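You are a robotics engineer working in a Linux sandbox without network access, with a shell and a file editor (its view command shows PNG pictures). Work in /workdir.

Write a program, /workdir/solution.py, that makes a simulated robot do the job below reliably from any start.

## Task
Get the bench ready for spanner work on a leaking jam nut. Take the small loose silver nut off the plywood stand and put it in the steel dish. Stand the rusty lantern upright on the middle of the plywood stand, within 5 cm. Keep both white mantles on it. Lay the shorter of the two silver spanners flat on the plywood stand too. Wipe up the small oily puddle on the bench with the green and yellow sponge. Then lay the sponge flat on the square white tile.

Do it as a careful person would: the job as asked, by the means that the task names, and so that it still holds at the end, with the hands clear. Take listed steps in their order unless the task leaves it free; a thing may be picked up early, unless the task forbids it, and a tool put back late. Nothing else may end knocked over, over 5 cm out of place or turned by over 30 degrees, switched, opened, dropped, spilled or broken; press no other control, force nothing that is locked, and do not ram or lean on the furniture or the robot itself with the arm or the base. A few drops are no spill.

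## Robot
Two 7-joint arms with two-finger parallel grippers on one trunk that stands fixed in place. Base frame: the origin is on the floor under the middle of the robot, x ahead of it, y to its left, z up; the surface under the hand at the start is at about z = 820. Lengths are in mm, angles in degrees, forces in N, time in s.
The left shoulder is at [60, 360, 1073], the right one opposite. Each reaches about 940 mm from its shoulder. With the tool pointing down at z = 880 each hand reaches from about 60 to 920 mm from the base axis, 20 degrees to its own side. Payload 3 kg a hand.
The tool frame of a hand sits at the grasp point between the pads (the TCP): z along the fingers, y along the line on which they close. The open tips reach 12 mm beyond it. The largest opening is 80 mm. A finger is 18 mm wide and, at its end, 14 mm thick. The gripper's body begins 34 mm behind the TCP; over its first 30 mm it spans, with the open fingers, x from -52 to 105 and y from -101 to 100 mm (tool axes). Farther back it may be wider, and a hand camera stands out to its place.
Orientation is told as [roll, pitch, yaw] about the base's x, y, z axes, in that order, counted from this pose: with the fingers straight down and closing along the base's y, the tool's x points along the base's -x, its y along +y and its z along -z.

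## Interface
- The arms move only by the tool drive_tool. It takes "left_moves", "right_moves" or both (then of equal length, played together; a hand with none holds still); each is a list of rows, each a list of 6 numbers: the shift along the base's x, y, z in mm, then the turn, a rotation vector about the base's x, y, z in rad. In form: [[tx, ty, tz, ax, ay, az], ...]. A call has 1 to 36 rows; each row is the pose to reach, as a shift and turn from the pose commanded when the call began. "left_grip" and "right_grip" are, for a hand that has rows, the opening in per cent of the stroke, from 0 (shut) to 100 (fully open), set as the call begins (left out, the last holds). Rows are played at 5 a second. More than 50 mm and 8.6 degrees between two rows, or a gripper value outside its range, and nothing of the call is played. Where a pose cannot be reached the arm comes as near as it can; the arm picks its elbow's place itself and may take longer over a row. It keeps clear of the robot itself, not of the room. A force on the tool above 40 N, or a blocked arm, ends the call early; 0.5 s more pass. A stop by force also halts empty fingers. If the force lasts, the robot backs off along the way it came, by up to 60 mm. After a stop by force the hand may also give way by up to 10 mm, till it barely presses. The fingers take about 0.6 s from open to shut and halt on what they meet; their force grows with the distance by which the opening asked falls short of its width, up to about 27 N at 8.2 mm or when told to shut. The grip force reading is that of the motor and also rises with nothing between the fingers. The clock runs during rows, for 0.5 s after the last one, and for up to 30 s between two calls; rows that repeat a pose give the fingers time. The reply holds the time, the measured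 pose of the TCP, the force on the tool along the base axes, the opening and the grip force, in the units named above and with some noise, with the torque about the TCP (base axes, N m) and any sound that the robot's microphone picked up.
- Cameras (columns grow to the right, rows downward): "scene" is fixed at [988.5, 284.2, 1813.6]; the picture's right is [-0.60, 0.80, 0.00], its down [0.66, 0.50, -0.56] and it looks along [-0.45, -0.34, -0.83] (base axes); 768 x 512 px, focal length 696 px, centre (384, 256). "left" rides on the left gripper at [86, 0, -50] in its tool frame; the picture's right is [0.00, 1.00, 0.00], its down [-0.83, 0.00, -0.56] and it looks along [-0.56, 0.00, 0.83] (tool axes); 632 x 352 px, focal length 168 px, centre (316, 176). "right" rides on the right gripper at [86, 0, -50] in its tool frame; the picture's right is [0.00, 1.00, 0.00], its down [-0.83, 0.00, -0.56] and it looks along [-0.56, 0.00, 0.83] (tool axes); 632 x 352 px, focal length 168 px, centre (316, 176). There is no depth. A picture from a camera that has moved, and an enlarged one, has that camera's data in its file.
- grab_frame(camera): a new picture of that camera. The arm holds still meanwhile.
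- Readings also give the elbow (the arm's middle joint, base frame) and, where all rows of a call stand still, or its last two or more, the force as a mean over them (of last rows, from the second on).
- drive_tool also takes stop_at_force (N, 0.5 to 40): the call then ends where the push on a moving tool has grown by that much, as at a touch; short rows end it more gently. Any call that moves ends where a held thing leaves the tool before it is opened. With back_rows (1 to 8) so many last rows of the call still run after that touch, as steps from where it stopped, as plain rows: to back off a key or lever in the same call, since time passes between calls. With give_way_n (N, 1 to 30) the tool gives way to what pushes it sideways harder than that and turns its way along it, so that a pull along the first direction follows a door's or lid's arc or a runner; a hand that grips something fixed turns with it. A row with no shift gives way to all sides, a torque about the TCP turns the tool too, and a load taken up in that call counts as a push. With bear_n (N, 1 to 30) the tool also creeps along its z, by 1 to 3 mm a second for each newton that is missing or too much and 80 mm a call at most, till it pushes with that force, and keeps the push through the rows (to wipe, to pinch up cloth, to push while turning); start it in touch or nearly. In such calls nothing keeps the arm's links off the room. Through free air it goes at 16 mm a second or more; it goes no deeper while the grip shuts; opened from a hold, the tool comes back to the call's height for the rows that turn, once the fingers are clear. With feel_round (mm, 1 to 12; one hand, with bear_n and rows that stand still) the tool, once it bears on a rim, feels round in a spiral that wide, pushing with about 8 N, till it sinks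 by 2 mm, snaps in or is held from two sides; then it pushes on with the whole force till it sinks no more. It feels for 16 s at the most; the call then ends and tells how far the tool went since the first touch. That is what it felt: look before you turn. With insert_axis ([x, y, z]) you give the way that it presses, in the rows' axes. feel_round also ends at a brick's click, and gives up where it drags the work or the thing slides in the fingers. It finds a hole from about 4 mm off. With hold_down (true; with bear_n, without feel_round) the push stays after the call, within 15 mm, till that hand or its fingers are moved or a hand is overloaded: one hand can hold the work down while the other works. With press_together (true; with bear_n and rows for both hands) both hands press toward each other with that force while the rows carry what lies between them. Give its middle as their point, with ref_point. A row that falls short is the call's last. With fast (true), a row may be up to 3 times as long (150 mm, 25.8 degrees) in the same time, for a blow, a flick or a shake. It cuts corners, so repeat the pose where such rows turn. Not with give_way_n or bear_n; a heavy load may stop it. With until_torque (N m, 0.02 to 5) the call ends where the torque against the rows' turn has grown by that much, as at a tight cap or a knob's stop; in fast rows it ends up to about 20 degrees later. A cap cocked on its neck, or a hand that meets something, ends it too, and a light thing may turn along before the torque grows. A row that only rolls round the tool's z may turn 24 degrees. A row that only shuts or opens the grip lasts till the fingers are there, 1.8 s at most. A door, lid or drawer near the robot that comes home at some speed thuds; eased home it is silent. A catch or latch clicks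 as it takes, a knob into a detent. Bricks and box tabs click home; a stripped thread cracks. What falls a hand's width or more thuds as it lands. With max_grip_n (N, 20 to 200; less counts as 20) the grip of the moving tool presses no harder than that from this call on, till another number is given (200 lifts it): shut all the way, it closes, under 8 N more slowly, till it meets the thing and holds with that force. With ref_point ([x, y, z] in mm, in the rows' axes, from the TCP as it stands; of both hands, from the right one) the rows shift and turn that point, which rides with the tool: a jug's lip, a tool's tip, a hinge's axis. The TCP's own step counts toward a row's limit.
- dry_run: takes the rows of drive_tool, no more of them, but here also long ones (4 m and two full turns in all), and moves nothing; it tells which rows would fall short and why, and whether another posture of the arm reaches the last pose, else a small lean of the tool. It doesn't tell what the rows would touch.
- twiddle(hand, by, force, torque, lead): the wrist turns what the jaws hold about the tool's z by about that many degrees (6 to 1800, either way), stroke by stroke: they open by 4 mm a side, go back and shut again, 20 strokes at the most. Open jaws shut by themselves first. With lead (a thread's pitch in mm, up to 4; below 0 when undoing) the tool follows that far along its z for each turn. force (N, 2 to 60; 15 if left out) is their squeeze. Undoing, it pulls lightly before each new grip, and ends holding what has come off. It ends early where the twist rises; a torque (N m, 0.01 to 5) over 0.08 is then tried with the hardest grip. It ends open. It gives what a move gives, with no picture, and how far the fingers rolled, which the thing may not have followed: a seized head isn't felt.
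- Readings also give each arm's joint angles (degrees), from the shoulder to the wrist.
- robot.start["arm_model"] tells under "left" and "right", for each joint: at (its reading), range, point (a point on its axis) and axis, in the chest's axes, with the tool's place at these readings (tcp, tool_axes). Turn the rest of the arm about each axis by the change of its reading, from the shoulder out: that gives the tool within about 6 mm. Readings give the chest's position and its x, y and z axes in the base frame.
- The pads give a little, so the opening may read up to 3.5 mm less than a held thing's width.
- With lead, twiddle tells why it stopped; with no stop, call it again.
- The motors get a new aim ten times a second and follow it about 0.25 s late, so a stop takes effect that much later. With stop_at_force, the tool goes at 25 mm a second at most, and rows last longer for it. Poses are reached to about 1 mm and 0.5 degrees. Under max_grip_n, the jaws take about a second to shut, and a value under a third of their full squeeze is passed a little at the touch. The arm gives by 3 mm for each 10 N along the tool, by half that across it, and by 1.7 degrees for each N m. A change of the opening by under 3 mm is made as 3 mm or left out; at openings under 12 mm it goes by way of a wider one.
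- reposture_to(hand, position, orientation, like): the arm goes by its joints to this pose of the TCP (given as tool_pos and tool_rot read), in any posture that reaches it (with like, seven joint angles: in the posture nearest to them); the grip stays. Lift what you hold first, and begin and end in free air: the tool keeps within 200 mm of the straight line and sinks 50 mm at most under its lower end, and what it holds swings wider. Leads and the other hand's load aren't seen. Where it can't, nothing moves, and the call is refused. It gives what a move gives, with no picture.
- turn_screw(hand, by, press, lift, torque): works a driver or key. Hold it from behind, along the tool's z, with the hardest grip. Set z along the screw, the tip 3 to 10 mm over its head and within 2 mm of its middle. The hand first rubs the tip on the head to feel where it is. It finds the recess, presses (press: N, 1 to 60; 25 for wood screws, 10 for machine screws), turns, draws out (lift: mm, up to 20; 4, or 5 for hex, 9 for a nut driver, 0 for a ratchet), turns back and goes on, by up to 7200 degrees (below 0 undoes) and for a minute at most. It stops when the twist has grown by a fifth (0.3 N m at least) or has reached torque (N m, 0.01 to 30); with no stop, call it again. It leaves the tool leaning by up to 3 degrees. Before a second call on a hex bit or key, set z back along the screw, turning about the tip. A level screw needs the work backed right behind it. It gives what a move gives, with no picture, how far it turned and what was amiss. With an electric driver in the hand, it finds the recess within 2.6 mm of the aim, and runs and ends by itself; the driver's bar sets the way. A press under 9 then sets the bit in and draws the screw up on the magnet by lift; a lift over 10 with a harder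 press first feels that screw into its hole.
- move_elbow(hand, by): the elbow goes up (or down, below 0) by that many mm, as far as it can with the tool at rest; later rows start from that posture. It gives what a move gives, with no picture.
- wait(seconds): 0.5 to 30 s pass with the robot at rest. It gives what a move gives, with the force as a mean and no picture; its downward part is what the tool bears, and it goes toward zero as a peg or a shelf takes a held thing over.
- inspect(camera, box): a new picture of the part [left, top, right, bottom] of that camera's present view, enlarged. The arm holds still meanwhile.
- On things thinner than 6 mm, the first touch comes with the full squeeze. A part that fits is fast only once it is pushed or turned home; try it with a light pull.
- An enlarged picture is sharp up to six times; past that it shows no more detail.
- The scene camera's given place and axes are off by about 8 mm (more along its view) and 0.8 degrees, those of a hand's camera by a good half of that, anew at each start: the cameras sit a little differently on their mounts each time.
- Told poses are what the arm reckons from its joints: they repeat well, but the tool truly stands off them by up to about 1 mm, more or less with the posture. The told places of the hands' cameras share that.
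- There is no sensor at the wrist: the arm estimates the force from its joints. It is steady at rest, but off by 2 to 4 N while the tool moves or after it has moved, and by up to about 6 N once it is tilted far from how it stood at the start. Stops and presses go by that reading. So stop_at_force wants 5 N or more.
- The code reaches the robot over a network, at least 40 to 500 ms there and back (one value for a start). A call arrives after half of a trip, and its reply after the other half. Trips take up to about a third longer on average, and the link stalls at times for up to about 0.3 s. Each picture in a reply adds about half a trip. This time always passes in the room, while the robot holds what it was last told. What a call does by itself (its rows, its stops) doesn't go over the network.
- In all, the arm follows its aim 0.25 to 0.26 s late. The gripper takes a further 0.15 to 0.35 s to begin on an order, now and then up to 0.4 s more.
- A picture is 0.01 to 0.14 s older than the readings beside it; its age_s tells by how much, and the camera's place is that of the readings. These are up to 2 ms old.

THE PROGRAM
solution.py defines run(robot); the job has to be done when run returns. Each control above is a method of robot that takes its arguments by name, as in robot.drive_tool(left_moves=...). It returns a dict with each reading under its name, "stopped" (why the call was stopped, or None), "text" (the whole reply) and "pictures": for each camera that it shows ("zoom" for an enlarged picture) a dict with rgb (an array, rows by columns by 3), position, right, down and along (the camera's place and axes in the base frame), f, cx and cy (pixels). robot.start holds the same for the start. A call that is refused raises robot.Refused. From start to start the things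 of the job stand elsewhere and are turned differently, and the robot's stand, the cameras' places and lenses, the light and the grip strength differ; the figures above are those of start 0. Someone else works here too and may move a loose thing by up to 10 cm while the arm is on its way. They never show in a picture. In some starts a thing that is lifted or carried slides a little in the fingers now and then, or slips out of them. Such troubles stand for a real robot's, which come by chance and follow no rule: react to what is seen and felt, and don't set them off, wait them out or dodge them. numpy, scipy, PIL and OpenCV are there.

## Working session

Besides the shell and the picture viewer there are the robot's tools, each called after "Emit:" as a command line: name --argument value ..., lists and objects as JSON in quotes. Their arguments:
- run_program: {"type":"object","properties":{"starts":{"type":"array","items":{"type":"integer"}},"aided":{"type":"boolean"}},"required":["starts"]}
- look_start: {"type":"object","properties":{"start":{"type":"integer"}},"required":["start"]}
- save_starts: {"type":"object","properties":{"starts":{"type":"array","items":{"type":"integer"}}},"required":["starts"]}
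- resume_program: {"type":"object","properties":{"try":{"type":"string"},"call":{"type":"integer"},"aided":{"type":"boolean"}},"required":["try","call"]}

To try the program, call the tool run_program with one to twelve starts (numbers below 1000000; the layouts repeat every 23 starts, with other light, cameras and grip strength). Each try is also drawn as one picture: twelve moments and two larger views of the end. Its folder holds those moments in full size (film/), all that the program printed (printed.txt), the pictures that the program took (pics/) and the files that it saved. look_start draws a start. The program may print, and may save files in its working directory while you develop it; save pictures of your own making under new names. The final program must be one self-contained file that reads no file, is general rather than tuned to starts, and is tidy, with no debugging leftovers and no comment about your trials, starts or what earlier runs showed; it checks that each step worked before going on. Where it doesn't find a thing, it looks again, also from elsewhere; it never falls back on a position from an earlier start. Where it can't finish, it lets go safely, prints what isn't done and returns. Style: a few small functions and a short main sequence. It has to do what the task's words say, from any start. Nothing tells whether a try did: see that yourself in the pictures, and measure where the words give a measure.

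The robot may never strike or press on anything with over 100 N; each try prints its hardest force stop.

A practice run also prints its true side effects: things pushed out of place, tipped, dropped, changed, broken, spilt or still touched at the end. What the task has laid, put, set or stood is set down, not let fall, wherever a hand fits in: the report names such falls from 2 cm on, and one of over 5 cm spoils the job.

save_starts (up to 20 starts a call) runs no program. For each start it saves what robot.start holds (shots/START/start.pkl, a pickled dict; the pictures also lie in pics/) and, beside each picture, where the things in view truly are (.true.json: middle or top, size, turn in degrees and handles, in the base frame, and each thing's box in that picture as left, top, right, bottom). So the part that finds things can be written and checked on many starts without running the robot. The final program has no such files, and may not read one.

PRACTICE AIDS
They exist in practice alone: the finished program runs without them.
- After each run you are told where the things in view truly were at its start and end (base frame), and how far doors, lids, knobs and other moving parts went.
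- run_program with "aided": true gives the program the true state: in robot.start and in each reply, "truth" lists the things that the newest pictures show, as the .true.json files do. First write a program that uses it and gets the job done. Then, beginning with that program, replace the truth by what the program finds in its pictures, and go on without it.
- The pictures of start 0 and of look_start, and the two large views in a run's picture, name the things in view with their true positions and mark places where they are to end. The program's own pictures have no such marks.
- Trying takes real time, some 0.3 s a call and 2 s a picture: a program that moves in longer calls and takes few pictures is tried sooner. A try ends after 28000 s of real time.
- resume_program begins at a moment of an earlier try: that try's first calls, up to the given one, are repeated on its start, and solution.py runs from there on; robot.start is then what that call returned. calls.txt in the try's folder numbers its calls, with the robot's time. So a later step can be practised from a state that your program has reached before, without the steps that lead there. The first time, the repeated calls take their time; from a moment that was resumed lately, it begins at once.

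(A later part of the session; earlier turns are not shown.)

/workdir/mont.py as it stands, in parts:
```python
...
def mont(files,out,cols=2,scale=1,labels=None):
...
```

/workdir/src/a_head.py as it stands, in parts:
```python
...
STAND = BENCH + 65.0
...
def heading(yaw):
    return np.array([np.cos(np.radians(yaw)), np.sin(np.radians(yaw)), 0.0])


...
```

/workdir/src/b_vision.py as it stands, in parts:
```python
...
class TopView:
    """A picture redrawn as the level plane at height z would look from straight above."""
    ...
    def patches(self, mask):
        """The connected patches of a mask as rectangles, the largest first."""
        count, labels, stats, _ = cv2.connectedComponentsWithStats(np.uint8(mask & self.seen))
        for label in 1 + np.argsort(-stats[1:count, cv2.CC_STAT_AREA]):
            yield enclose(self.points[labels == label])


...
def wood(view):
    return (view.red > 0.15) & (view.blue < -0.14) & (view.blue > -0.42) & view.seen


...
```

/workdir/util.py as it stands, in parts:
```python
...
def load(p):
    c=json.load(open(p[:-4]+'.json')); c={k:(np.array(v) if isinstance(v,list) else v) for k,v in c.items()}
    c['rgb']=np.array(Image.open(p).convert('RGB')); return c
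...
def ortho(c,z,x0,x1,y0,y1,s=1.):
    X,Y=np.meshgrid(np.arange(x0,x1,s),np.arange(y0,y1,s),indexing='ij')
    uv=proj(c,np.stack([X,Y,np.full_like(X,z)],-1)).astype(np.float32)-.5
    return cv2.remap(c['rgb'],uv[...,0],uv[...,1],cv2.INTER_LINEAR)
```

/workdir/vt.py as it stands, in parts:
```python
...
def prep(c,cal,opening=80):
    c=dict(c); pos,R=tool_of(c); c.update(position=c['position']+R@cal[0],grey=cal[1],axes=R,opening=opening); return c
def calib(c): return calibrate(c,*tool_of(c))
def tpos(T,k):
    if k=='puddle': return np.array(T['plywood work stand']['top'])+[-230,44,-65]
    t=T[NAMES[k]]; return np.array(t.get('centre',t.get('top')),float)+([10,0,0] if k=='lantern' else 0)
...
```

```bash
cd /workdir && cat vt.py base.py kin.py util.py mont.py cal.py tab.py; cat solution.py; ls runs
```

```text
import sys,time,pickle,numpy as np
SCORES=[]
exec(open('src/a_head.py').read()+open('src/b_vision.py').read())
from util import load,mont
from cal import tool_of
NAMES={'stand':'plywood work stand','nut':'hood nut','dish':'steel parts dish','lantern':'pressure lantern','spanner':'five-sixteenths spanner','sponge':'sponge','tile':'glue drip tile'}
def prep(c,cal,opening=80):
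    c=dict(c); pos,R=tool_of(c); c.update(position=c['position']+R@cal[0],grey=cal[1],axes=R,opening=opening); return c
def calib(c): return calibrate(c,*tool_of(c))
def tpos(T,k):
    if k=='puddle': return np.array(T['plywood work stand']['top'])+[-230,44,-65]
    t=T[NAMES[k]]; return np.array(t.get('centre',t.get('top')),float)+([10,0,0] if k=='lantern' else 0)
def test(k,c,centre,half,T):
    SCORES.clear(); t=time.time(); r=globals()['see_'+k](c,np.array(centre,float),half); t=time.time()-t
    s=' '.join('%.2f'%x for x in SCORES[:4])
    if r is None: return f'{k} NONE [{s}]'
    e=(r.pos-tpos(T,k))[:2]; ty=T.get(NAMES.get(k),{}).get('yaw')
    y=' y%+.0f'%(nearest_turn(r.yaw,ty,90)-ty) if k in('stand','spanner','tile') else (' %dx%d'%r.size if k=='puddle' else '')
    return f'{k} {e[0]:+.1f},{e[1]:+.1f}{y} [{s}]'+(' t%.1f'%t if t>1.5 else '')
if __name__=='__main__':
  for s in (46,47,48,49):
    D=pickle.load(open(f'runs/006_start{s}/data.pkl','rb')); T=D['puddle'][1]
    cl,cr=calib(D['L'][0]),calib(D['R'][0]); print(s,cl[0],cr[0])
    print('  far  ',' | '.join([test(k,prep(D['R'][0],cr),[620,-100],600,T) for k in ('stand','dish','spanner','sponge','tile','puddle')]+[test('nut',prep(D['Rstand'][0],cr),tpos(T,'stand'),200,T),test('lantern',prep(D['L'][0],cl),[620,-100],600,T)]))
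    print('  close',' | '.join([test(k,prep(D[NAMES.get(k,k)][0],cr,48),tpos(T,k),h,T) for k,h in (('nut',70),('dish',130),('spanner',110),('sponge',100),('tile',110),('puddle',110))]+[test('lantern',prep(D['lan'][0],cl,56),tpos(T,'lantern'),110,T)]))
import numpy as np, cv2, time, pickle
from scipy.spatial.transform import Rotation as Rot
R0 = np.diag([-1.0, 1.0, -1.0])
def orient(yaw=0.0, lean=0.0):
    return Rot.from_euler('ZY', [yaw, -lean], degrees=True).as_matrix() @ R0
class Arm:
    def __init__(s, robot, side):
        s.robot, s.side = robot, side
        s.take(robot.start); s.pos, s.R = s.mpos.copy(), s.mR.copy()
    def take(s, r):
        s.last = r
        s.mpos = np.array(r[s.side+'_tool_pos'], float)
        s.mR = Rot.from_euler('xyz', r[s.side+'_tool_rot'], degrees=True).as_matrix() @ R0
        s.force = np.array(r[s.side+'_force']); s.opening = r[s.side+'_opening']
    def rows(s, pos, R, step=40., ang=7.):
        d = np.asarray(pos, float) - s.pos; rv = Rot.from_matrix(R @ s.R.T).as_rotvec()
        n = max(1, int(np.ceil(max(np.linalg.norm(d)/step, np.degrees(np.linalg.norm(rv))/ang))))
        return [list(map(float, np.r_[d, rv]*k/n)) for k in range(1, n+1)]
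    def move(s, pos=None, R=None, grip=None, step=40., ang=7., hold=0, **kw):
        pos = s.pos if pos is None else np.asarray(pos, float); R = s.R if R is None else R
        while True:
            rows = s.rows(pos, R, step, ang)
            done = len(rows)+hold <= 36
            rows = rows + [rows[-1]]*hold if done else rows[:30]
            a = {s.side+'_moves': rows, **kw}
            if grip is not None: a[s.side+'_grip'] = grip
            r = s.robot.drive_tool(**a); s.take(r)
            if r['stopped']:
                print('stopped', r['stopped']); s.pos, s.R = s.mpos.copy(), s.mR.copy(); return r
            s.pos = s.pos + rows[-1][:3]; s.R = Rot.from_rotvec(rows[-1][3:]).as_matrix() @ s.R
            if done: break
        e = np.linalg.norm(s.mpos-s.pos)
        if e > 3: print('short by', e, r['text'][-400:])
        return r
def project(c, P):
    d = np.asarray(P, float) - c['position']; z = d @ c['along']
    return np.stack([c['cx'] + c['f']*(d @ c['right'])/z, c['cy'] + c['f']*(d @ c['down'])/z], -1)
def zoom(robot, cam, c, P, half):
    u, v = project(c, P); H, W = c['rgb'].shape[:2]
    box = [int(max(0,u-half)), int(max(0,v-half)), int(min(W,u+half)), int(min(H,v+half))]
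    return robot.inspect(camera=cam, box=box)['pictures']['zoom']
from scipy.optimize import least_squares
def fk(model, q):
    R, t = np.eye(3), np.array([0,0,1073.]); pts=[]; axes=[]
    for a0,a,p,ax in zip(model['at'],q,np.array(model['point']),np.array(model['axis'])):
        pts.append(R@p+t); axes.append(R@ax)
        T=Rot.from_rotvec(ax*np.radians(a-a0)).as_matrix(); t=t+R@(p-T@p); R=R@T
    return np.array(pts),np.array(axes),R@model['tcp']+t,R@np.array(model['tool_axes']).T
def swivel(pts):
    s,e,w=pts[0],pts[3],pts[4]; d=(w-s)/np.linalg.norm(w-s); l=np.cross([0,0,1],d); l/=np.linalg.norm(l); u=np.cross(d,l)
    return np.degrees(np.arctan2((e-s)@l,(e-s)@u))
def ik(model,q0,pos,R,sw):
    def res(q):
        p,a,t,Q=fk(model,q); return np.r_[t-pos,200*Rot.from_matrix(Q@R.T).as_rotvec(),swivel(p)-sw]
    return least_squares(res,q0,bounds=np.array(model['range']).T).x
def rpy(R): return list(map(float,Rot.from_matrix(R@R0).as_euler('xyz',degrees=True)))
import json,numpy as np,cv2,pickle,glob,os
from PIL import Image
from mont import mont
def load(p):
    c=json.load(open(p[:-4]+'.json')); c={k:(np.array(v) if isinstance(v,list) else v) for k,v in c.items()}
    c['rgb']=np.array(Image.open(p).convert('RGB')); return c
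def ray(c,u,v):
    d=c['along']+c['right']*(u-c['cx'])/c['f']+c['down']*(v-c['cy'])/c['f']; return d/np.linalg.norm(d)
def onz(c,u,v,z):
    d=ray(c,u,v); return c['position']+d*(z-c['position'][2])/d[2]
def tri(obs):
    A=np.zeros((3,3));b=np.zeros(3)
    for c,u,v in obs:
        d=ray(c,u,v);M=np.eye(3)-np.outer(d,d);A+=M;b+=M@c['position']
    return np.linalg.solve(A,b)
def proj(c,P):
    d=np.asarray(P,float)-c['position'];z=d@c['along']
    return np.stack([c['cx']+c['f']*(d@c['right'])/z,c['cy']+c['f']*(d@c['down'])/z],-1)
def ortho(c,z,x0,x1,y0,y1,s=1.):
    X,Y=np.meshgrid(np.arange(x0,x1,s),np.arange(y0,y1,s),indexing='ij')
    uv=proj(c,np.stack([X,Y,np.full_like(X,z)],-1)).astype(np.float32)-.5
    return cv2.remap(c['rgb'],uv[...,0],uv[...,1],cv2.INTER_LINEAR)
import sys
from PIL import Image, ImageDraw
def mont(files,out,cols=2,scale=1,labels=None):
    ims=[Image.open(f).convert('RGB') if isinstance(f,str) else Image.fromarray(f) for f in files]
    ims=[i.resize((int(i.width*scale),int(i.height*scale)),Image.LANCZOS) for i in ims]
    w=max(i.width for i in ims);h=max(i.height for i in ims)
    rows=(len(ims)+cols-1)//cols
    M=Image.new('RGB',(w*cols,h*rows))
    for k,i in enumerate(ims):
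        ImageDraw.Draw(i).text((4,4),str(labels[k] if labels else (files[k][-40:] if isinstance(files[k],str) else k)),fill=(255,255,0))
        M.paste(i,((k%cols)*w,(k//cols)*h))
    M.save(out)
if __name__=='__main__':
    mont(sys.argv[4:],sys.argv[1],int(sys.argv[2]),float(sys.argv[3]))
from util import *
from scipy.spatial.transform import Rotation as Rot
from scipy.ndimage import map_coordinates
CAM=np.array([86,0,-50.]); 
def tool_of(c):
    # tool axes from camera axes
    C=np.stack([c['right'],c['down'],c['along']],1); s,k=np.sin(np.radians(34.2)),np.cos(np.radians(34.2))
    Ct=np.array([[0,-k,-s],[1,0,0],[0,-s,k]]); R=C@Ct.T
    return c['position']-R@CAM,R
def mount(c,SEAM):
    pos,R=tool_of(c)
    g=np.log(cv2.GaussianBlur(c['rgb'].mean(2),(0,0),0.8)+10)
    t=np.linspace(0.08,0.92,10)[:,None]; line=np.vstack([SEAM[0]+t*(SEAM[1]-SEAM[0]),SEAM[1]+t*(SEAM[2]-SEAM[1])])
    best=np.zeros(3)
    for span,step in ((19.5,1.5),(1.5,.25)):
        a=np.arange(-span,span+.01,step); E=best+np.stack(np.meshgrid(a,a,a),-1).reshape(-1,3); sc=0
        for side in (-1,1):
            for off,w in ((1.,1),(-1.,-1)):
                P=(line+[0,off,0])*[1,side,1]; uv=proj(c,pos+(P[None]-E[:,None])@R.T)-.5
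                sc=sc+w*map_coordinates(g,[uv[...,1],uv[...,0]],order=1)
        sc=np.sqrt(np.clip(sc,0,None)).mean(1); best=E[sc.argmax()]
    return best,sc.max()
if __name__=='__main__':
    c=load('runs/003_start15/pics/018_zoom.png'); pos,R=tool_of(c)
    for u,v,x in [(297,72,9),(236,200,9),(293,295,-9),(1207,72,9),(1272,200,9),(1212,295,-9)]:
        d=R.T@ray(c,60+u/3,190+v/3); print((CAM+d*(x-CAM[0])/d[0]).round(1))
    SEAM=np.array([[9,48.5,12],[9,48.5,-6],[-9,48.5,-6]])
    E=np.array([np.r_[mount(load(f'shots/{s}/pics/000_{k}.png'),SEAM)] for s in range(40) for k in ('left','right')])
    print(E.mean(0),E.std(0),E.min(0),E.max(0),np.linalg.norm(E[:,:3]-E[:,:3].mean(0),axis=1).round(1))
import json,pickle,numpy as np
def truth(s):
    T={}
    for c in ['scene','left','right']:
        for t in json.load(open(f'shots/{s}/pics/000_{c}.true.json'))['things']:
            T.setdefault(t['name'],t)
    return T
if __name__=='__main__':
  names=set()
  for s in range(40):
    T=truth(s); names|=set(T)
    st=pickle.load(open(f'shots/{s}/start.pkl','rb'))
    f=lambda n:(lambda t:'%s %s'%([int(x) for x in t.get('centre',t.get('top'))],int(t.get('yaw',0))) if t else None)(T.get(n))
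    print(s,'nut',f('hood nut'),'dish',f('steel parts dish'),'lan',f('pressure lantern'),'stand',f('plywood work stand'),'sp',f('five-sixteenths spanner'),'spo',f('sponge'),'tile',f('glue drip tile'))
  print(names)
  for s in range(0,40):
    st=pickle.load(open(f'shots/{s}/start.pkl','rb'))
    p=st['pictures']
    print(s,st['left_tool_pos'],st['left_tool_rot'],st['right_tool_pos'],st['right_tool_rot'],st['chest position'],p['scene']['position'],p['scene']['f'],p['left']['f'],p['right']['f'])
import numpy as np, cv2, time, pickle
from scipy.spatial.transform import Rotation as Rot
R0 = np.diag([-1.0, 1.0, -1.0])
def orient(yaw=0.0, lean=0.0):
    return Rot.from_euler('ZY', [yaw, -lean], degrees=True).as_matrix() @ R0
class Arm:
    def __init__(s, robot, side):
        s.robot, s.side = robot, side
        s.take(robot.start); s.pos, s.R = s.mpos.copy(), s.mR.copy()
    def take(s, r):
        s.last = r
        s.mpos = np.array(r[s.side+'_tool_pos'], float)
        s.mR = Rot.from_euler('xyz', r[s.side+'_tool_rot'], degrees=True).as_matrix() @ R0
        s.force = np.array(r[s.side+'_force']); s.opening = r[s.side+'_opening']
    def rows(s, pos, R, step=40., ang=7.):
        d = np.asarray(pos, float) - s.pos; rv = Rot.from_matrix(R @ s.R.T).as_rotvec()
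        n = max(1, int(np.ceil(max(np.linalg.norm(d)/step, np.degrees(np.linalg.norm(rv))/ang))))
        return [list(map(float, np.r_[d, rv]*k/n)) for k in range(1, n+1)]
    def move(s, pos=None, R=None, grip=None, step=40., ang=7., hold=0, **kw):
        pos = s.pos if pos is None else np.asarray(pos, float); R = s.R if R is None else R
        while True:
            rows = s.rows(pos, R, step, ang)
            done = len(rows)+hold <= 36
            rows = rows + [rows[-1]]*hold if done else rows[:30]
            a = {s.side+'_moves': rows, **kw}
            if grip is not None: a[s.side+'_grip'] = grip
            r = s.robot.drive_tool(**a); s.take(r)
            if r['stopped']:
                print('stopped', r['stopped']); s.pos, s.R = s.mpos.copy(), s.mR.copy(); return r
            s.pos = s.pos + rows[-1][:3]; s.R = Rot.from_rotvec(rows[-1][3:]).as_matrix() @ s.R
            if done: break
        e = np.linalg.norm(s.mpos-s.pos)
        if e > 3: print('short by', e, r['text'][-400:])
        return r
def project(c, P):
    d = np.asarray(P, float) - c['position']; z = d @ c['along']
    return np.stack([c['cx'] + c['f']*(d @ c['right'])/z, c['cy'] + c['f']*(d @ c['down'])/z], -1)
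def zoom(robot, cam, c, P, half):
    u, v = project(c, P); H, W = c['rgb'].shape[:2]
    box = [int(max(0,u-half)), int(max(0,v-half)), int(min(W,u+half)), int(min(H,v+half))]
    return robot.inspect(camera=cam, box=box)['pictures']['zoom']
def region(robot,cam,c,P,hx,hy):
    pts=np.array([[P[0]+a*hx,P[1]+b*hy,P[2]] for a in(-1,1) for b in(-1,1)]); uv=project(c,pts)
    lo=np.clip(uv.min(0),0,[600,320]);hi=np.clip(uv.max(0),30,[632,352])
    return robot.inspect(camera=cam,box=[int(v) for v in np.r_[lo,hi]])['pictures']['zoom']
def run(robot):
    L, R = Arm(robot,'left'), Arm(robot,'right'); D={}
    T={t['name']:t for t in robot.start['truth']}
    def grab(cam):
        r=robot.grab_frame(camera=cam); T.update({t['name']:t for t in r['truth']}); return r['pictures'][cam]
    def keep(k,p): D[k]=(p,dict(T))
    L.move([*L.pos[:2],1300]); L.move([330,300,1300],orient(-10,15))
    R.move([450,-150,1330],orient(0,2))
    c=grab('left'); keep('L',c); keep('Lz',region(robot,'left',c,[520,250,1065],190,250))
    c=grab('right'); keep('R',c); keep('Rnear',region(robot,'right',c,[470,-130,820],220,430)); keep('Rfar',region(robot,'right',c,[770,-100,850],230,400))
    P=lambda n:np.array(T[n].get('centre',T[n].get('top')),float)
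    keep('Rstand',region(robot,'right',c,P('plywood work stand'),150,190))
    lan=P('pressure lantern')*[1,1,0]+[10,0,1065]
    Q=orient(-22,40); L.move(lan+[0,0,55]-Q[:,2]*110,Q,grip=70); c=grab('left'); keep('lanb',c); keep('lan',region(robot,'left',c,lan,110,110))
    L.move([330,400,1300],orient(0,15))
    for n,lean,h,half in [('hood nut',20,130,70),('steel parts dish',10,200,130),('five-sixteenths spanner',10,130,110),('sponge',10,130,100),('glue drip tile',20,200,110)]:
        p=P(n); yaw=np.degrees(np.arctan2(p[1]+360,p[0]-60)); Q=orient(yaw,lean); t=p-Q[:,2]*h
        d=t[:2]-[60,-360]; t[:2]-=d*max(0,1-770/np.linalg.norm(d))
        R.move([420,-200,1100],step=48); R.move(t,Q,grip=60,step=48); c=grab('right'); keep(n,region(robot,'right',c,P(n),half,half))
    R.move([420,-200,1100],step=48); p=lan*[1,1,0]+[20,-175,820]; R.move(p+[-30,-60,230],orient(20,10),step=48); c=grab('right'); keep('puddle',region(robot,'right',c,p,110,110))
    pickle.dump(D,open('data.pkl','wb'))
003_start15
004_start15
005_start13
006_start46
006_start47
006_start48
006_start49
```

```bash
cd /workdir && python vt.py; nproc; ls runs/006_start46 runs/006_start46/pics view | head -80
```

```text
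46 [ 1.5   1.25 -3.25] [ 2.5  0.5 -6. ]
  far   stand NONE [0.67] | dish +2.3,-5.3 [0.49] | spanner +1.0,+3.0 y+1 [0.89] t5.2 | sponge NONE [0.56 0.51] | tile +2.0,+2.0 y+0 [0.90] t5.4 | puddle +7.4,+4.4 71x39 [] | nut +2.4,+2.7 [0.43] | lantern NONE [0.40 0.27]
  close nut +0.7,+0.3 [0.43] | dish NONE [0.34] | spanner +0.4,+1.4 y-1 [0.88] t5.1 | sponge -0.0,+0.2 [0.99] t4.1 | tile +1.8,+0.6 y+0 [1.00] t4.3 | puddle +5.2,-0.2 78x45 [] | lantern +0.2,+0.0 [0.52]
47 [ 0.25 -4.25  2.  ] [-0.5   2.    0.25]
  far   stand NONE [0.65] | dish -5.0,-4.0 [0.47] | spanner -3.0,+2.0 y+0 [0.91] t4.8 | sponge NONE [0.65 0.54] | tile -9.0,+1.0 y-1 [0.97] t4.7 | puddle +5.0,-2.0 86x46 [] | nut -4.8,-2.3 [0.39] | lantern NONE [0.38 0.26]
  close nut -1.3,-1.8 [0.36] | dish NONE [0.31] | spanner +0.8,-0.4 y-1 [0.91] t4.5 | sponge -0.5,-2.3 [1.00] t4.4 | tile -1.2,+0.4 y+0 [1.00] t4.7 | puddle +2.9,-6.9 91x57 [] | lantern NONE [0.49 0.17]
48 [-5.25  0.5  11.  ] [-0.75 -0.5   1.  ]
  far   stand NONE [0.66] | dish +3.7,-7.7 [0.45] | spanner -1.0,-1.0 y+2 [0.90] t6.4 | sponge +1.0,+0.0 [0.79] t4.4 | tile +1.0,+0.0 y+0 [0.93] t4.7 | puddle +5.3,+1.0 74x46 [] | nut -2.0,+0.1 [0.36] | lantern NONE [0.39 0.25]
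  close nut -0.2,+0.0 [0.39] | dish NONE [0.32] | spanner +0.5,+1.2 y+0 [0.88] t4.7 | sponge -0.9,-0.5 [1.00] t4.5 | tile +0.0,+0.6 y+0 [1.00] t4.4 | puddle +4.3,-1.8 80x46 [] | lantern -0.8,+0.0 [0.53]
49 [ 5.   -1.75 -5.  ] [ 3.75 -5.75  2.25]
  far   stand NONE [0.67] | dish +16.0,+540.0 [0.44] | spanner +226.0,-285.0 y-36 [0.89] t5.2 | sponge -5.0,+2.0 [0.99] t5.0 | tile -7.0,+2.0 y+1 [0.95] t5.7 | puddle +2.2,+1.6 77x42 [] | nut -4.9,+0.9 [0.44] | lantern NONE [0.32 0.27]
  close nut -1.1,-1.3 [0.35] | dish NONE [0.35] | spanner -1.6,+0.1 y-1 [0.89] t4.4 | sponge -1.8,-1.7 [1.00] t4.1 | tile -1.7,+0.4 y+0 [1.00] t3.9 | puddle +1.9,-1.8 81x47 [] | lantern -0.2,+0.0 [0.55]
2
runs/006_start46:
calls.txt
data.pkl
film
film.png
pics
printed.txt
solution.py

runs/006_start46/pics:
000_left.json
000_left.png
000_right.json
000_right.png
000_scene.json
000_scene.png
005_left.json
005_left.png
006_zoom.json
006_zoom.png
007_right.json
007_right.png
008_zoom.json
008_zoom.png
009_zoom.json
009_zoom.png
010_zoom.json
010_zoom.png
013_left.json
013_left.png
014_zoom.json
014_zoom.png
019_right.json
019_right.png
020_zoom.json
020_zoom.png
024_right.json
024_right.png
025_zoom.json
025_zoom.png
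029_right.json
029_right.png
030_zoom.json
030_zoom.png
034_right.json
034_right.png
035_zoom.json
035_zoom.png
039_right.json
039_right.png
040_zoom.json
040_zoom.png
044_right.json
044_right.png
045_zoom.json
045_zoom.png

view:
a.png
b.png
sc0.png
sc1.png
sc2.png
sc3.png
```

View /workdir/start0/pics/000_scene.png

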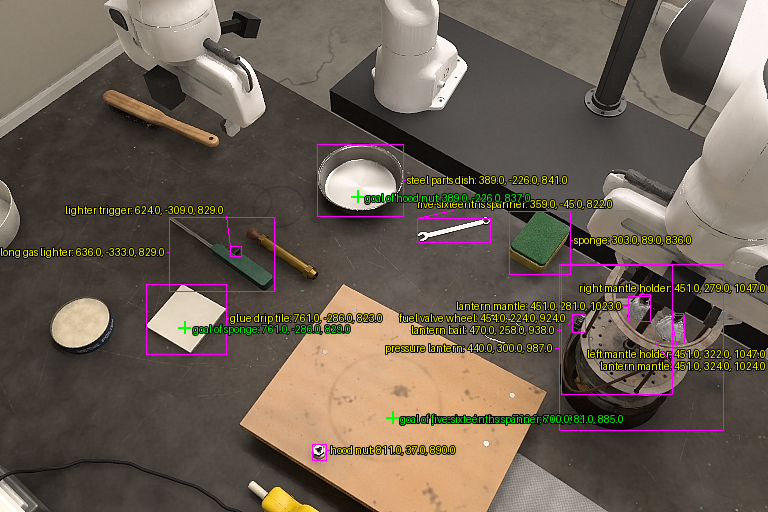

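```bash
cd /workdir && python -c "
from mont import mont
r='runs/006_start49/pics/'
mont([r+x+'.png' for x in ['005_left','007_right','008_zoom','009_zoom','025_zoom','030_zoom','014_zoom','045_zoom']],'view/a.png',2,1.0)
from PIL import Image
for x in ['005_left','007_right','008_zoom']: print(Image.open(r+x+'.png').size)
"
```

```text
Traceback (most recent call last):
  File "<string>", line 4, in <module>
    mont([r+x+'.png' for x in ['005_left','007_right','008_zoom','009_zoom','025_zoom','030_zoom','014_zoom','045_zoom']],'view/a.png',2,1.0)
    ~~~~^^^^^^^^^^^^^^^^^^^^^^^^^^^^^^^^^^^^^^^^^^^^^^^^^^^^^^^^^^^^^^^^^^^^^^^^^^^^^^^^^^^^^^^^^^^^^^^^^^^^^^^^^^^^^^^^^^^^^^^^^^^^^^^^^^^^^
  File "/workdir/mont.py", line 4, in mont
    ims=[Image.open(f).convert('RGB') if isinstance(f,str) else Image.fromarray(f) for f in files]
         ~~~~~~~~~~^^^
FileNotFoundError: [Errno 2] No such file or directory: 'runs/006_start49/pics/025_zoom.png'
```

View /workdir/view/a.png

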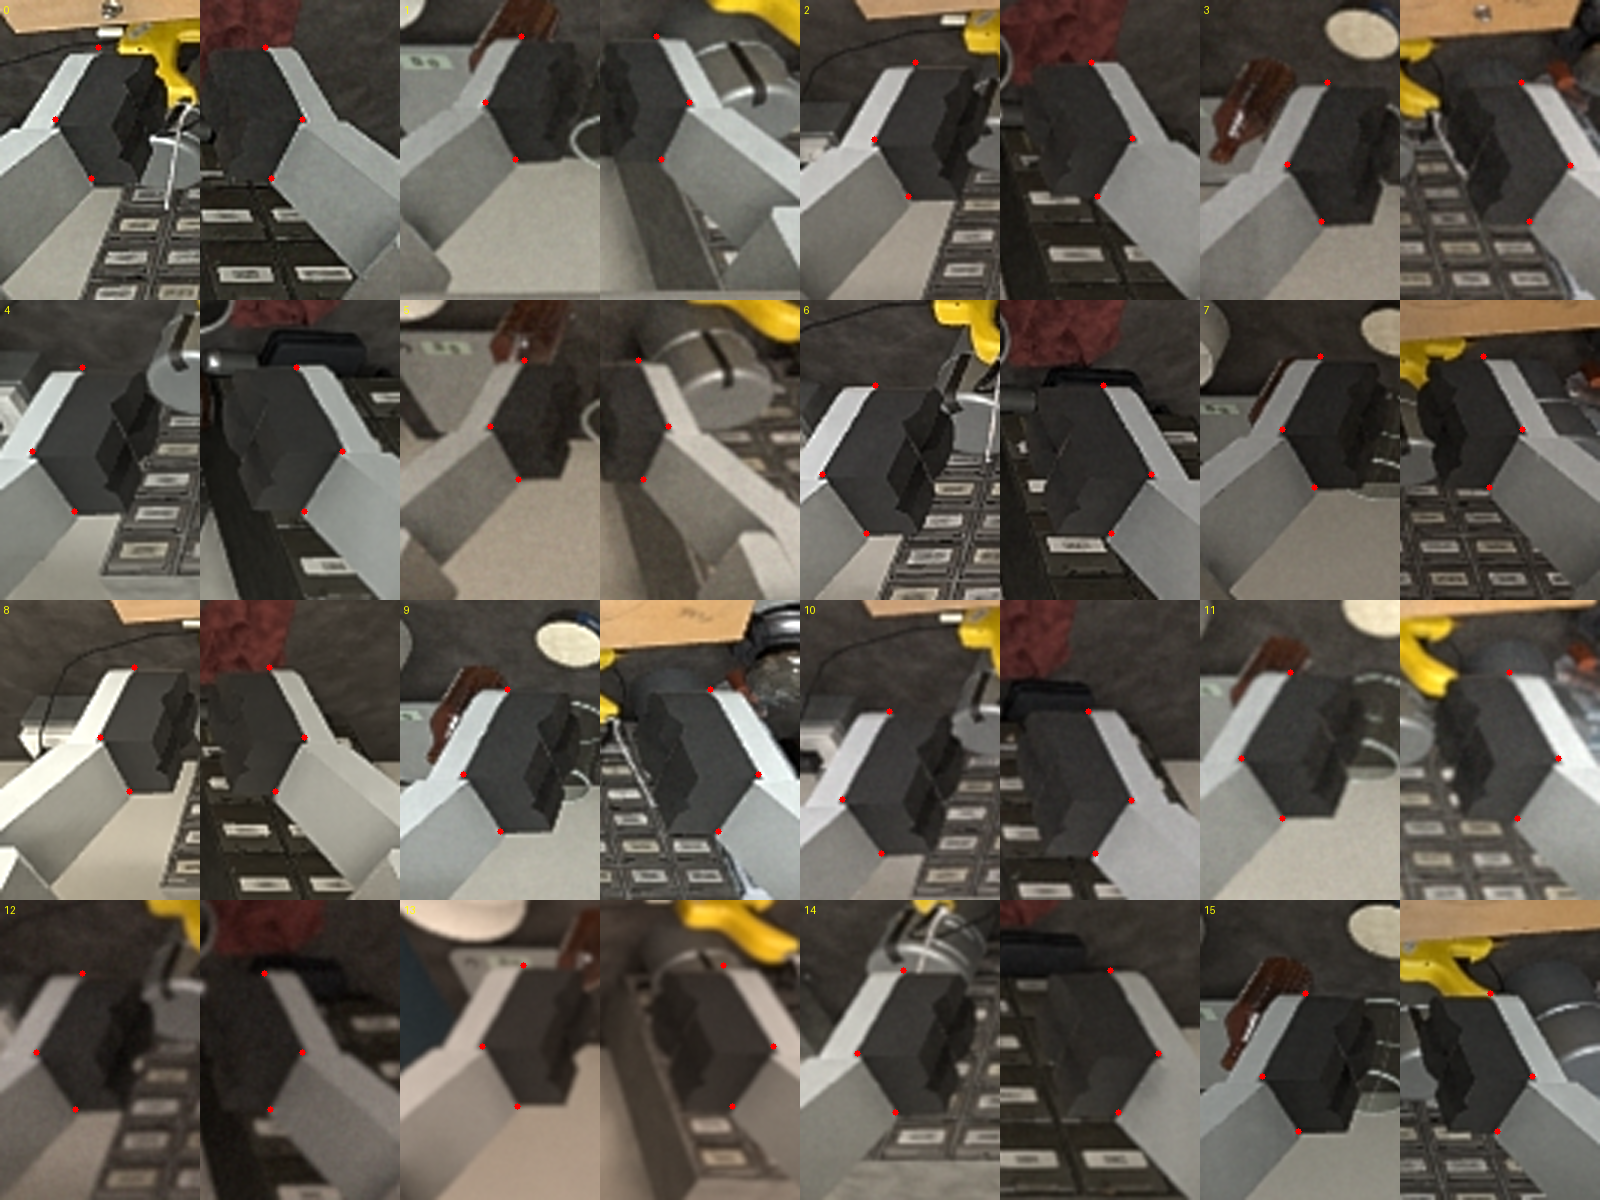

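```bash
cd /workdir && python -c "
from mont import mont
import pickle
D=pickle.load(open('runs/006_start49/data.pkl','rb'))
ks=['L','R','Rnear','Rfar','steel parts dish','five-sixteenths spanner','lan','puddle']
mont([D[k][0]['rgb'] for k in ks],'view/a.png',2,1.0,labels=ks)
print([D[k][0]['rgb'].shape for k in ks])
"
```

```text
[(352, 632, 3), (352, 632, 3), (352, 632, 3), (352, 632, 3), (352, 632, 3), (352, 632, 3), (352, 632, 3), (352, 632, 3)]
```

View /workdir/view/a.png

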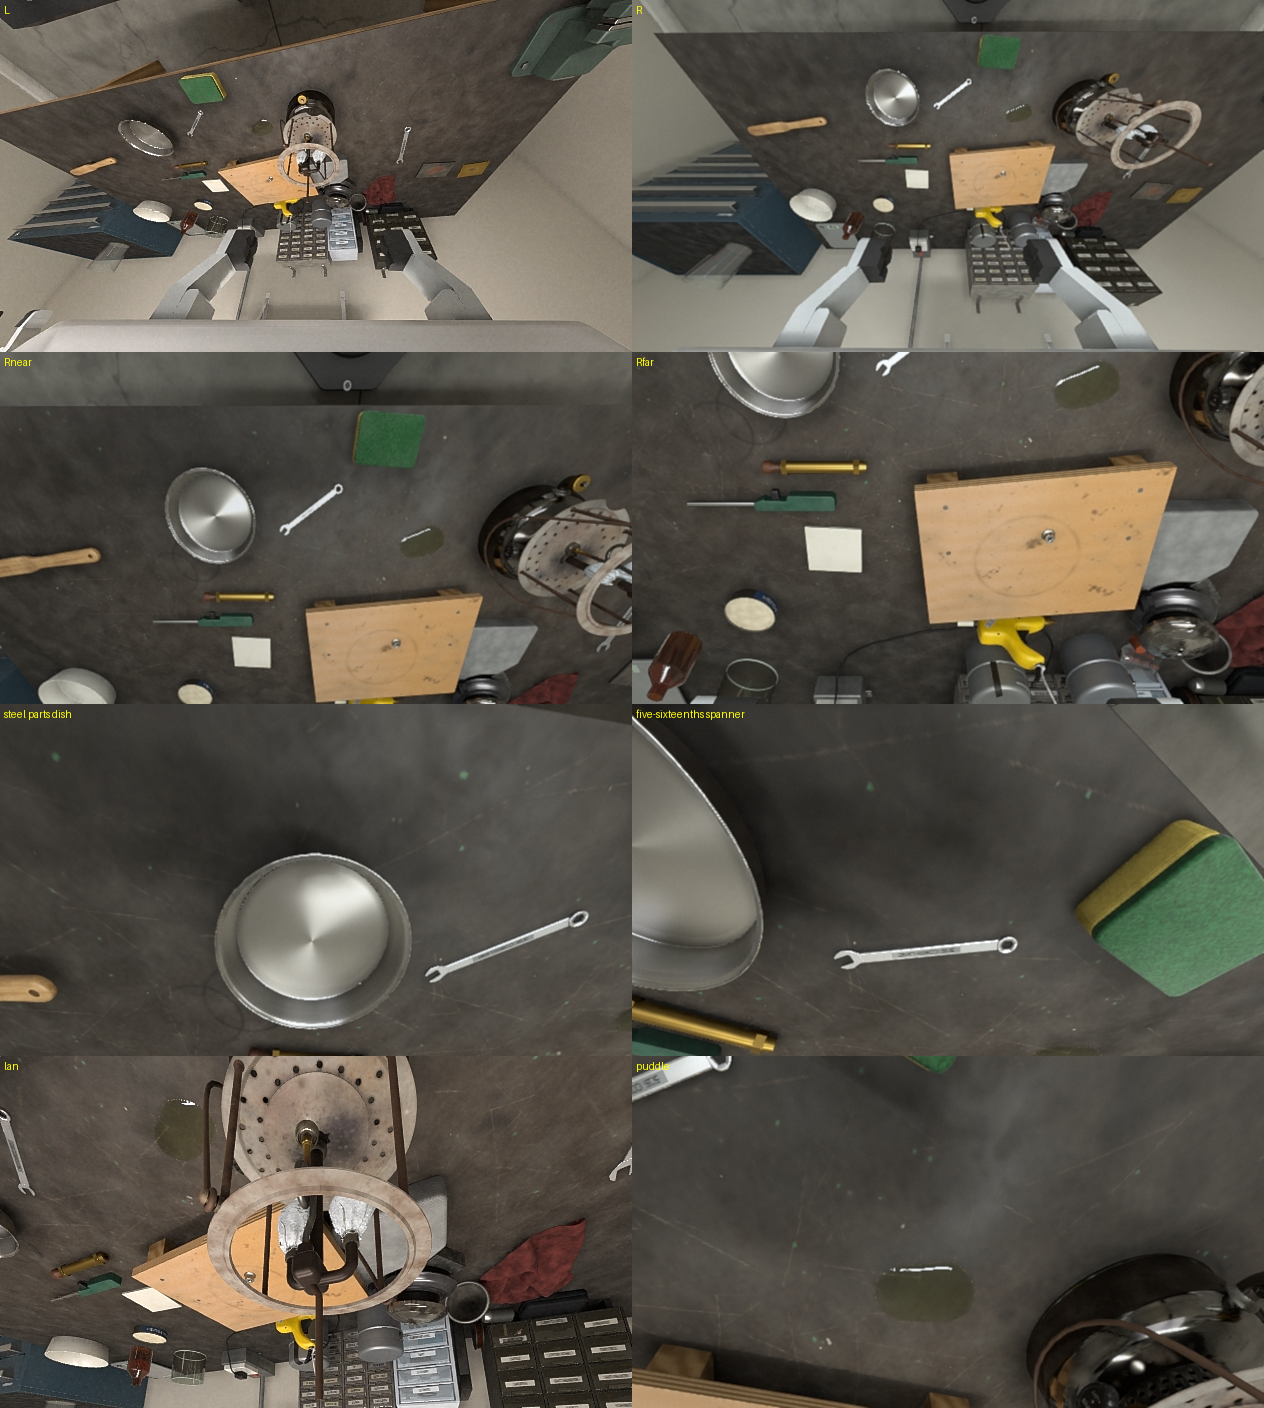

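```bash
cd /workdir && cat > t4.py <<'E'
from vt import *
import util
ims=[]
for s in (46,49):
    D=pickle.load(open(f'runs/006_start{s}/data.pkl','rb')); T=D['puddle'][1]; cr=calib(D['R'][0])
    c=prep(D['R'][0],cr); v=TopView(c,[620,-100],600,STAND); m=wood(v)
    im=np.uint8(np.exp(v.light)[...,None].repeat(3,-1).clip(0,255)); im[m,0]=255; im[~v.seen,2]=200; ims.append(im)
    print(next(v.patches(m)),T['plywood work stand'],T['steel parts dish'])
    p=tpos(T,'dish'); c=prep(D['steel parts dish'][0],cr)
    for z in (862,834):
        im=util.ortho(c,z,p[0]-100,p[0]+100,p[1]-100,p[1]+100,1/3).copy()
        cv2.circle(im,(300,300),int(3*(73.5 if z==862 else 55)),(255,0,0),1); ims.append(im)
mont(ims,'view/a.png',3,0.8)
E
python t4.py
```

```text
Thing(pos=array([712.62670898,  85.79151917, 885.        ]), yaw=95.98495197296143, size=(363.2671813964844, 325.8111877441406)) {'name': 'plywood work stand', 'top': [700.0, 81.0, 885.0], 'size': [310.0, 230.0], 'yaw': -84.0} {'name': 'steel parts dish', 'centre': [389.0, -226.0, 841.0], 'size': [150.0, 146.0, 42.0], 'yaw': -173.0, 'tilt': 0, 'foot_top_z': [820.0, 862.0]}
Thing(pos=array([745.80200195,  31.98019409, 885.        ]), yaw=95.71059322357178, size=(359.4074401855469, 316.8198547363281)) {'name': 'plywood work stand', 'top': [750.0, 31.0, 885.0], 'size': [310.0, 230.0], 'yaw': -84.0} {'name': 'steel parts dish', 'centre': [471.0, -313.0, 841.0], 'size': [150.0, 146.0, 42.0], 'yaw': -162.0, 'tilt': 0, 'foot_top_z': [820.0, 862.0]}
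```

View /workdir/view/a.png

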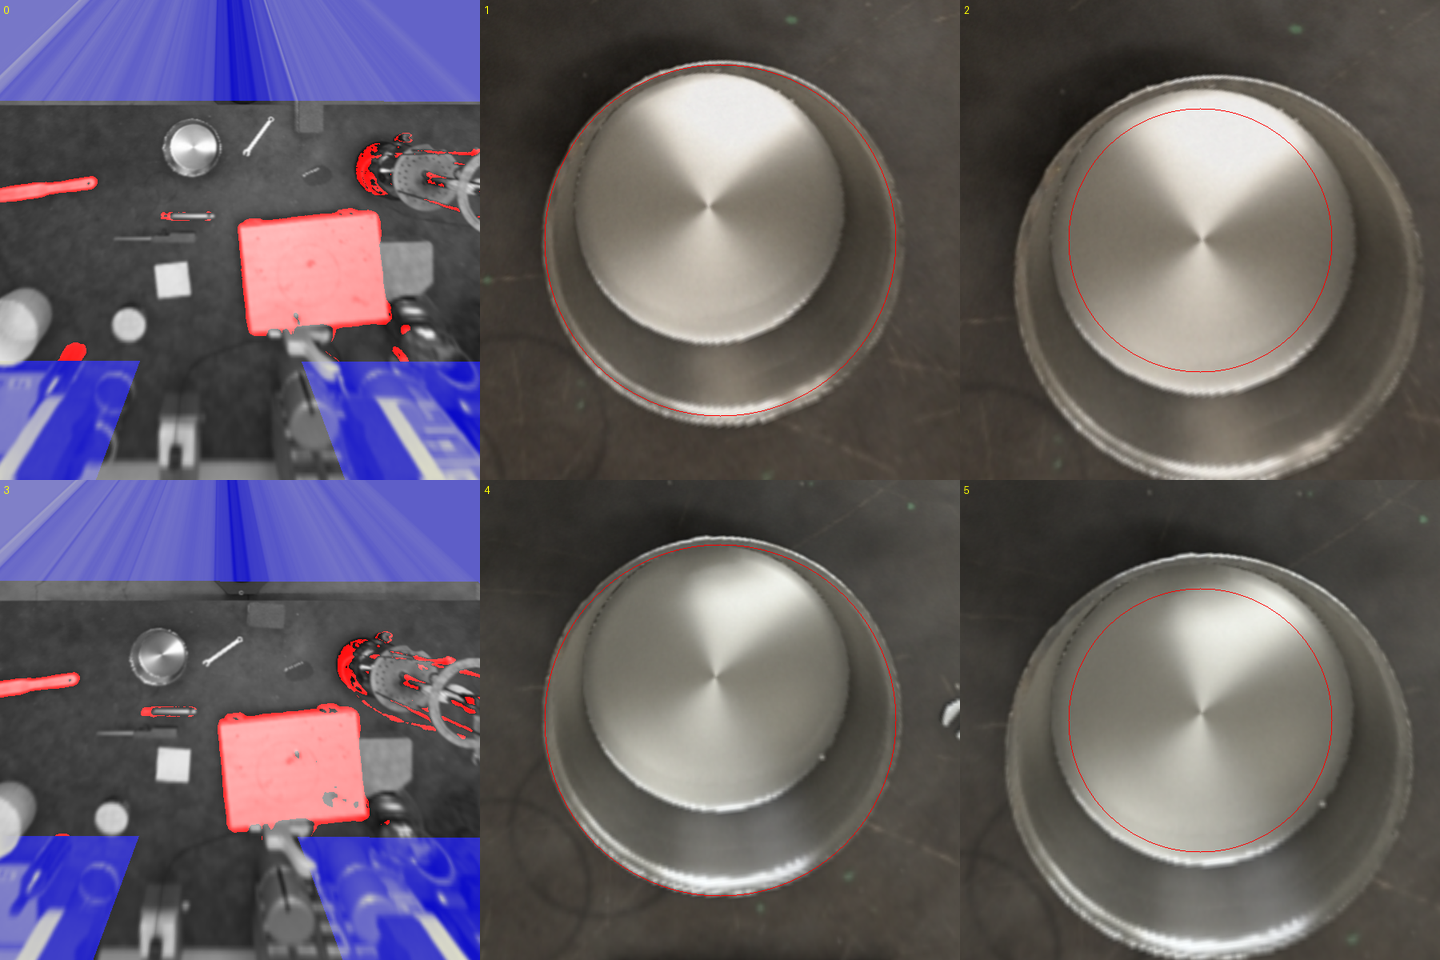

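```bash
cd /workdir && cat > t4.py <<'E'
from vt import *
import util
ims=[]
for s in (46,47,48,49):
    D=pickle.load(open(f'runs/006_start{s}/data.pkl','rb')); T=D['puddle'][1]; cr=calib(D['R'][0])
    p=tpos(T,'stand'); c=prep(D['Rstand'][0],cr)
    im=util.ortho(c,885,p[0]-220,p[0]+220,p[1]-220,p[1]+220,1/1.5).copy()
    for L,W,col in ((310,230,(255,0,0)),(340,260,(0,255,255))):
        P=np.array([heading(-84)*a*L/2+heading(6)*b*W/2 for a,b in ((1,1),(1,-1),(-1,-1),(-1,1))])
        cv2.polylines(im,[np.int32((P[:,1::-1]+220)*1.5)],True,col,1)
    ims.append(im)
mont(ims,'view/a.png',2,1)
E
python t4.py
```

```text
(no output)
```

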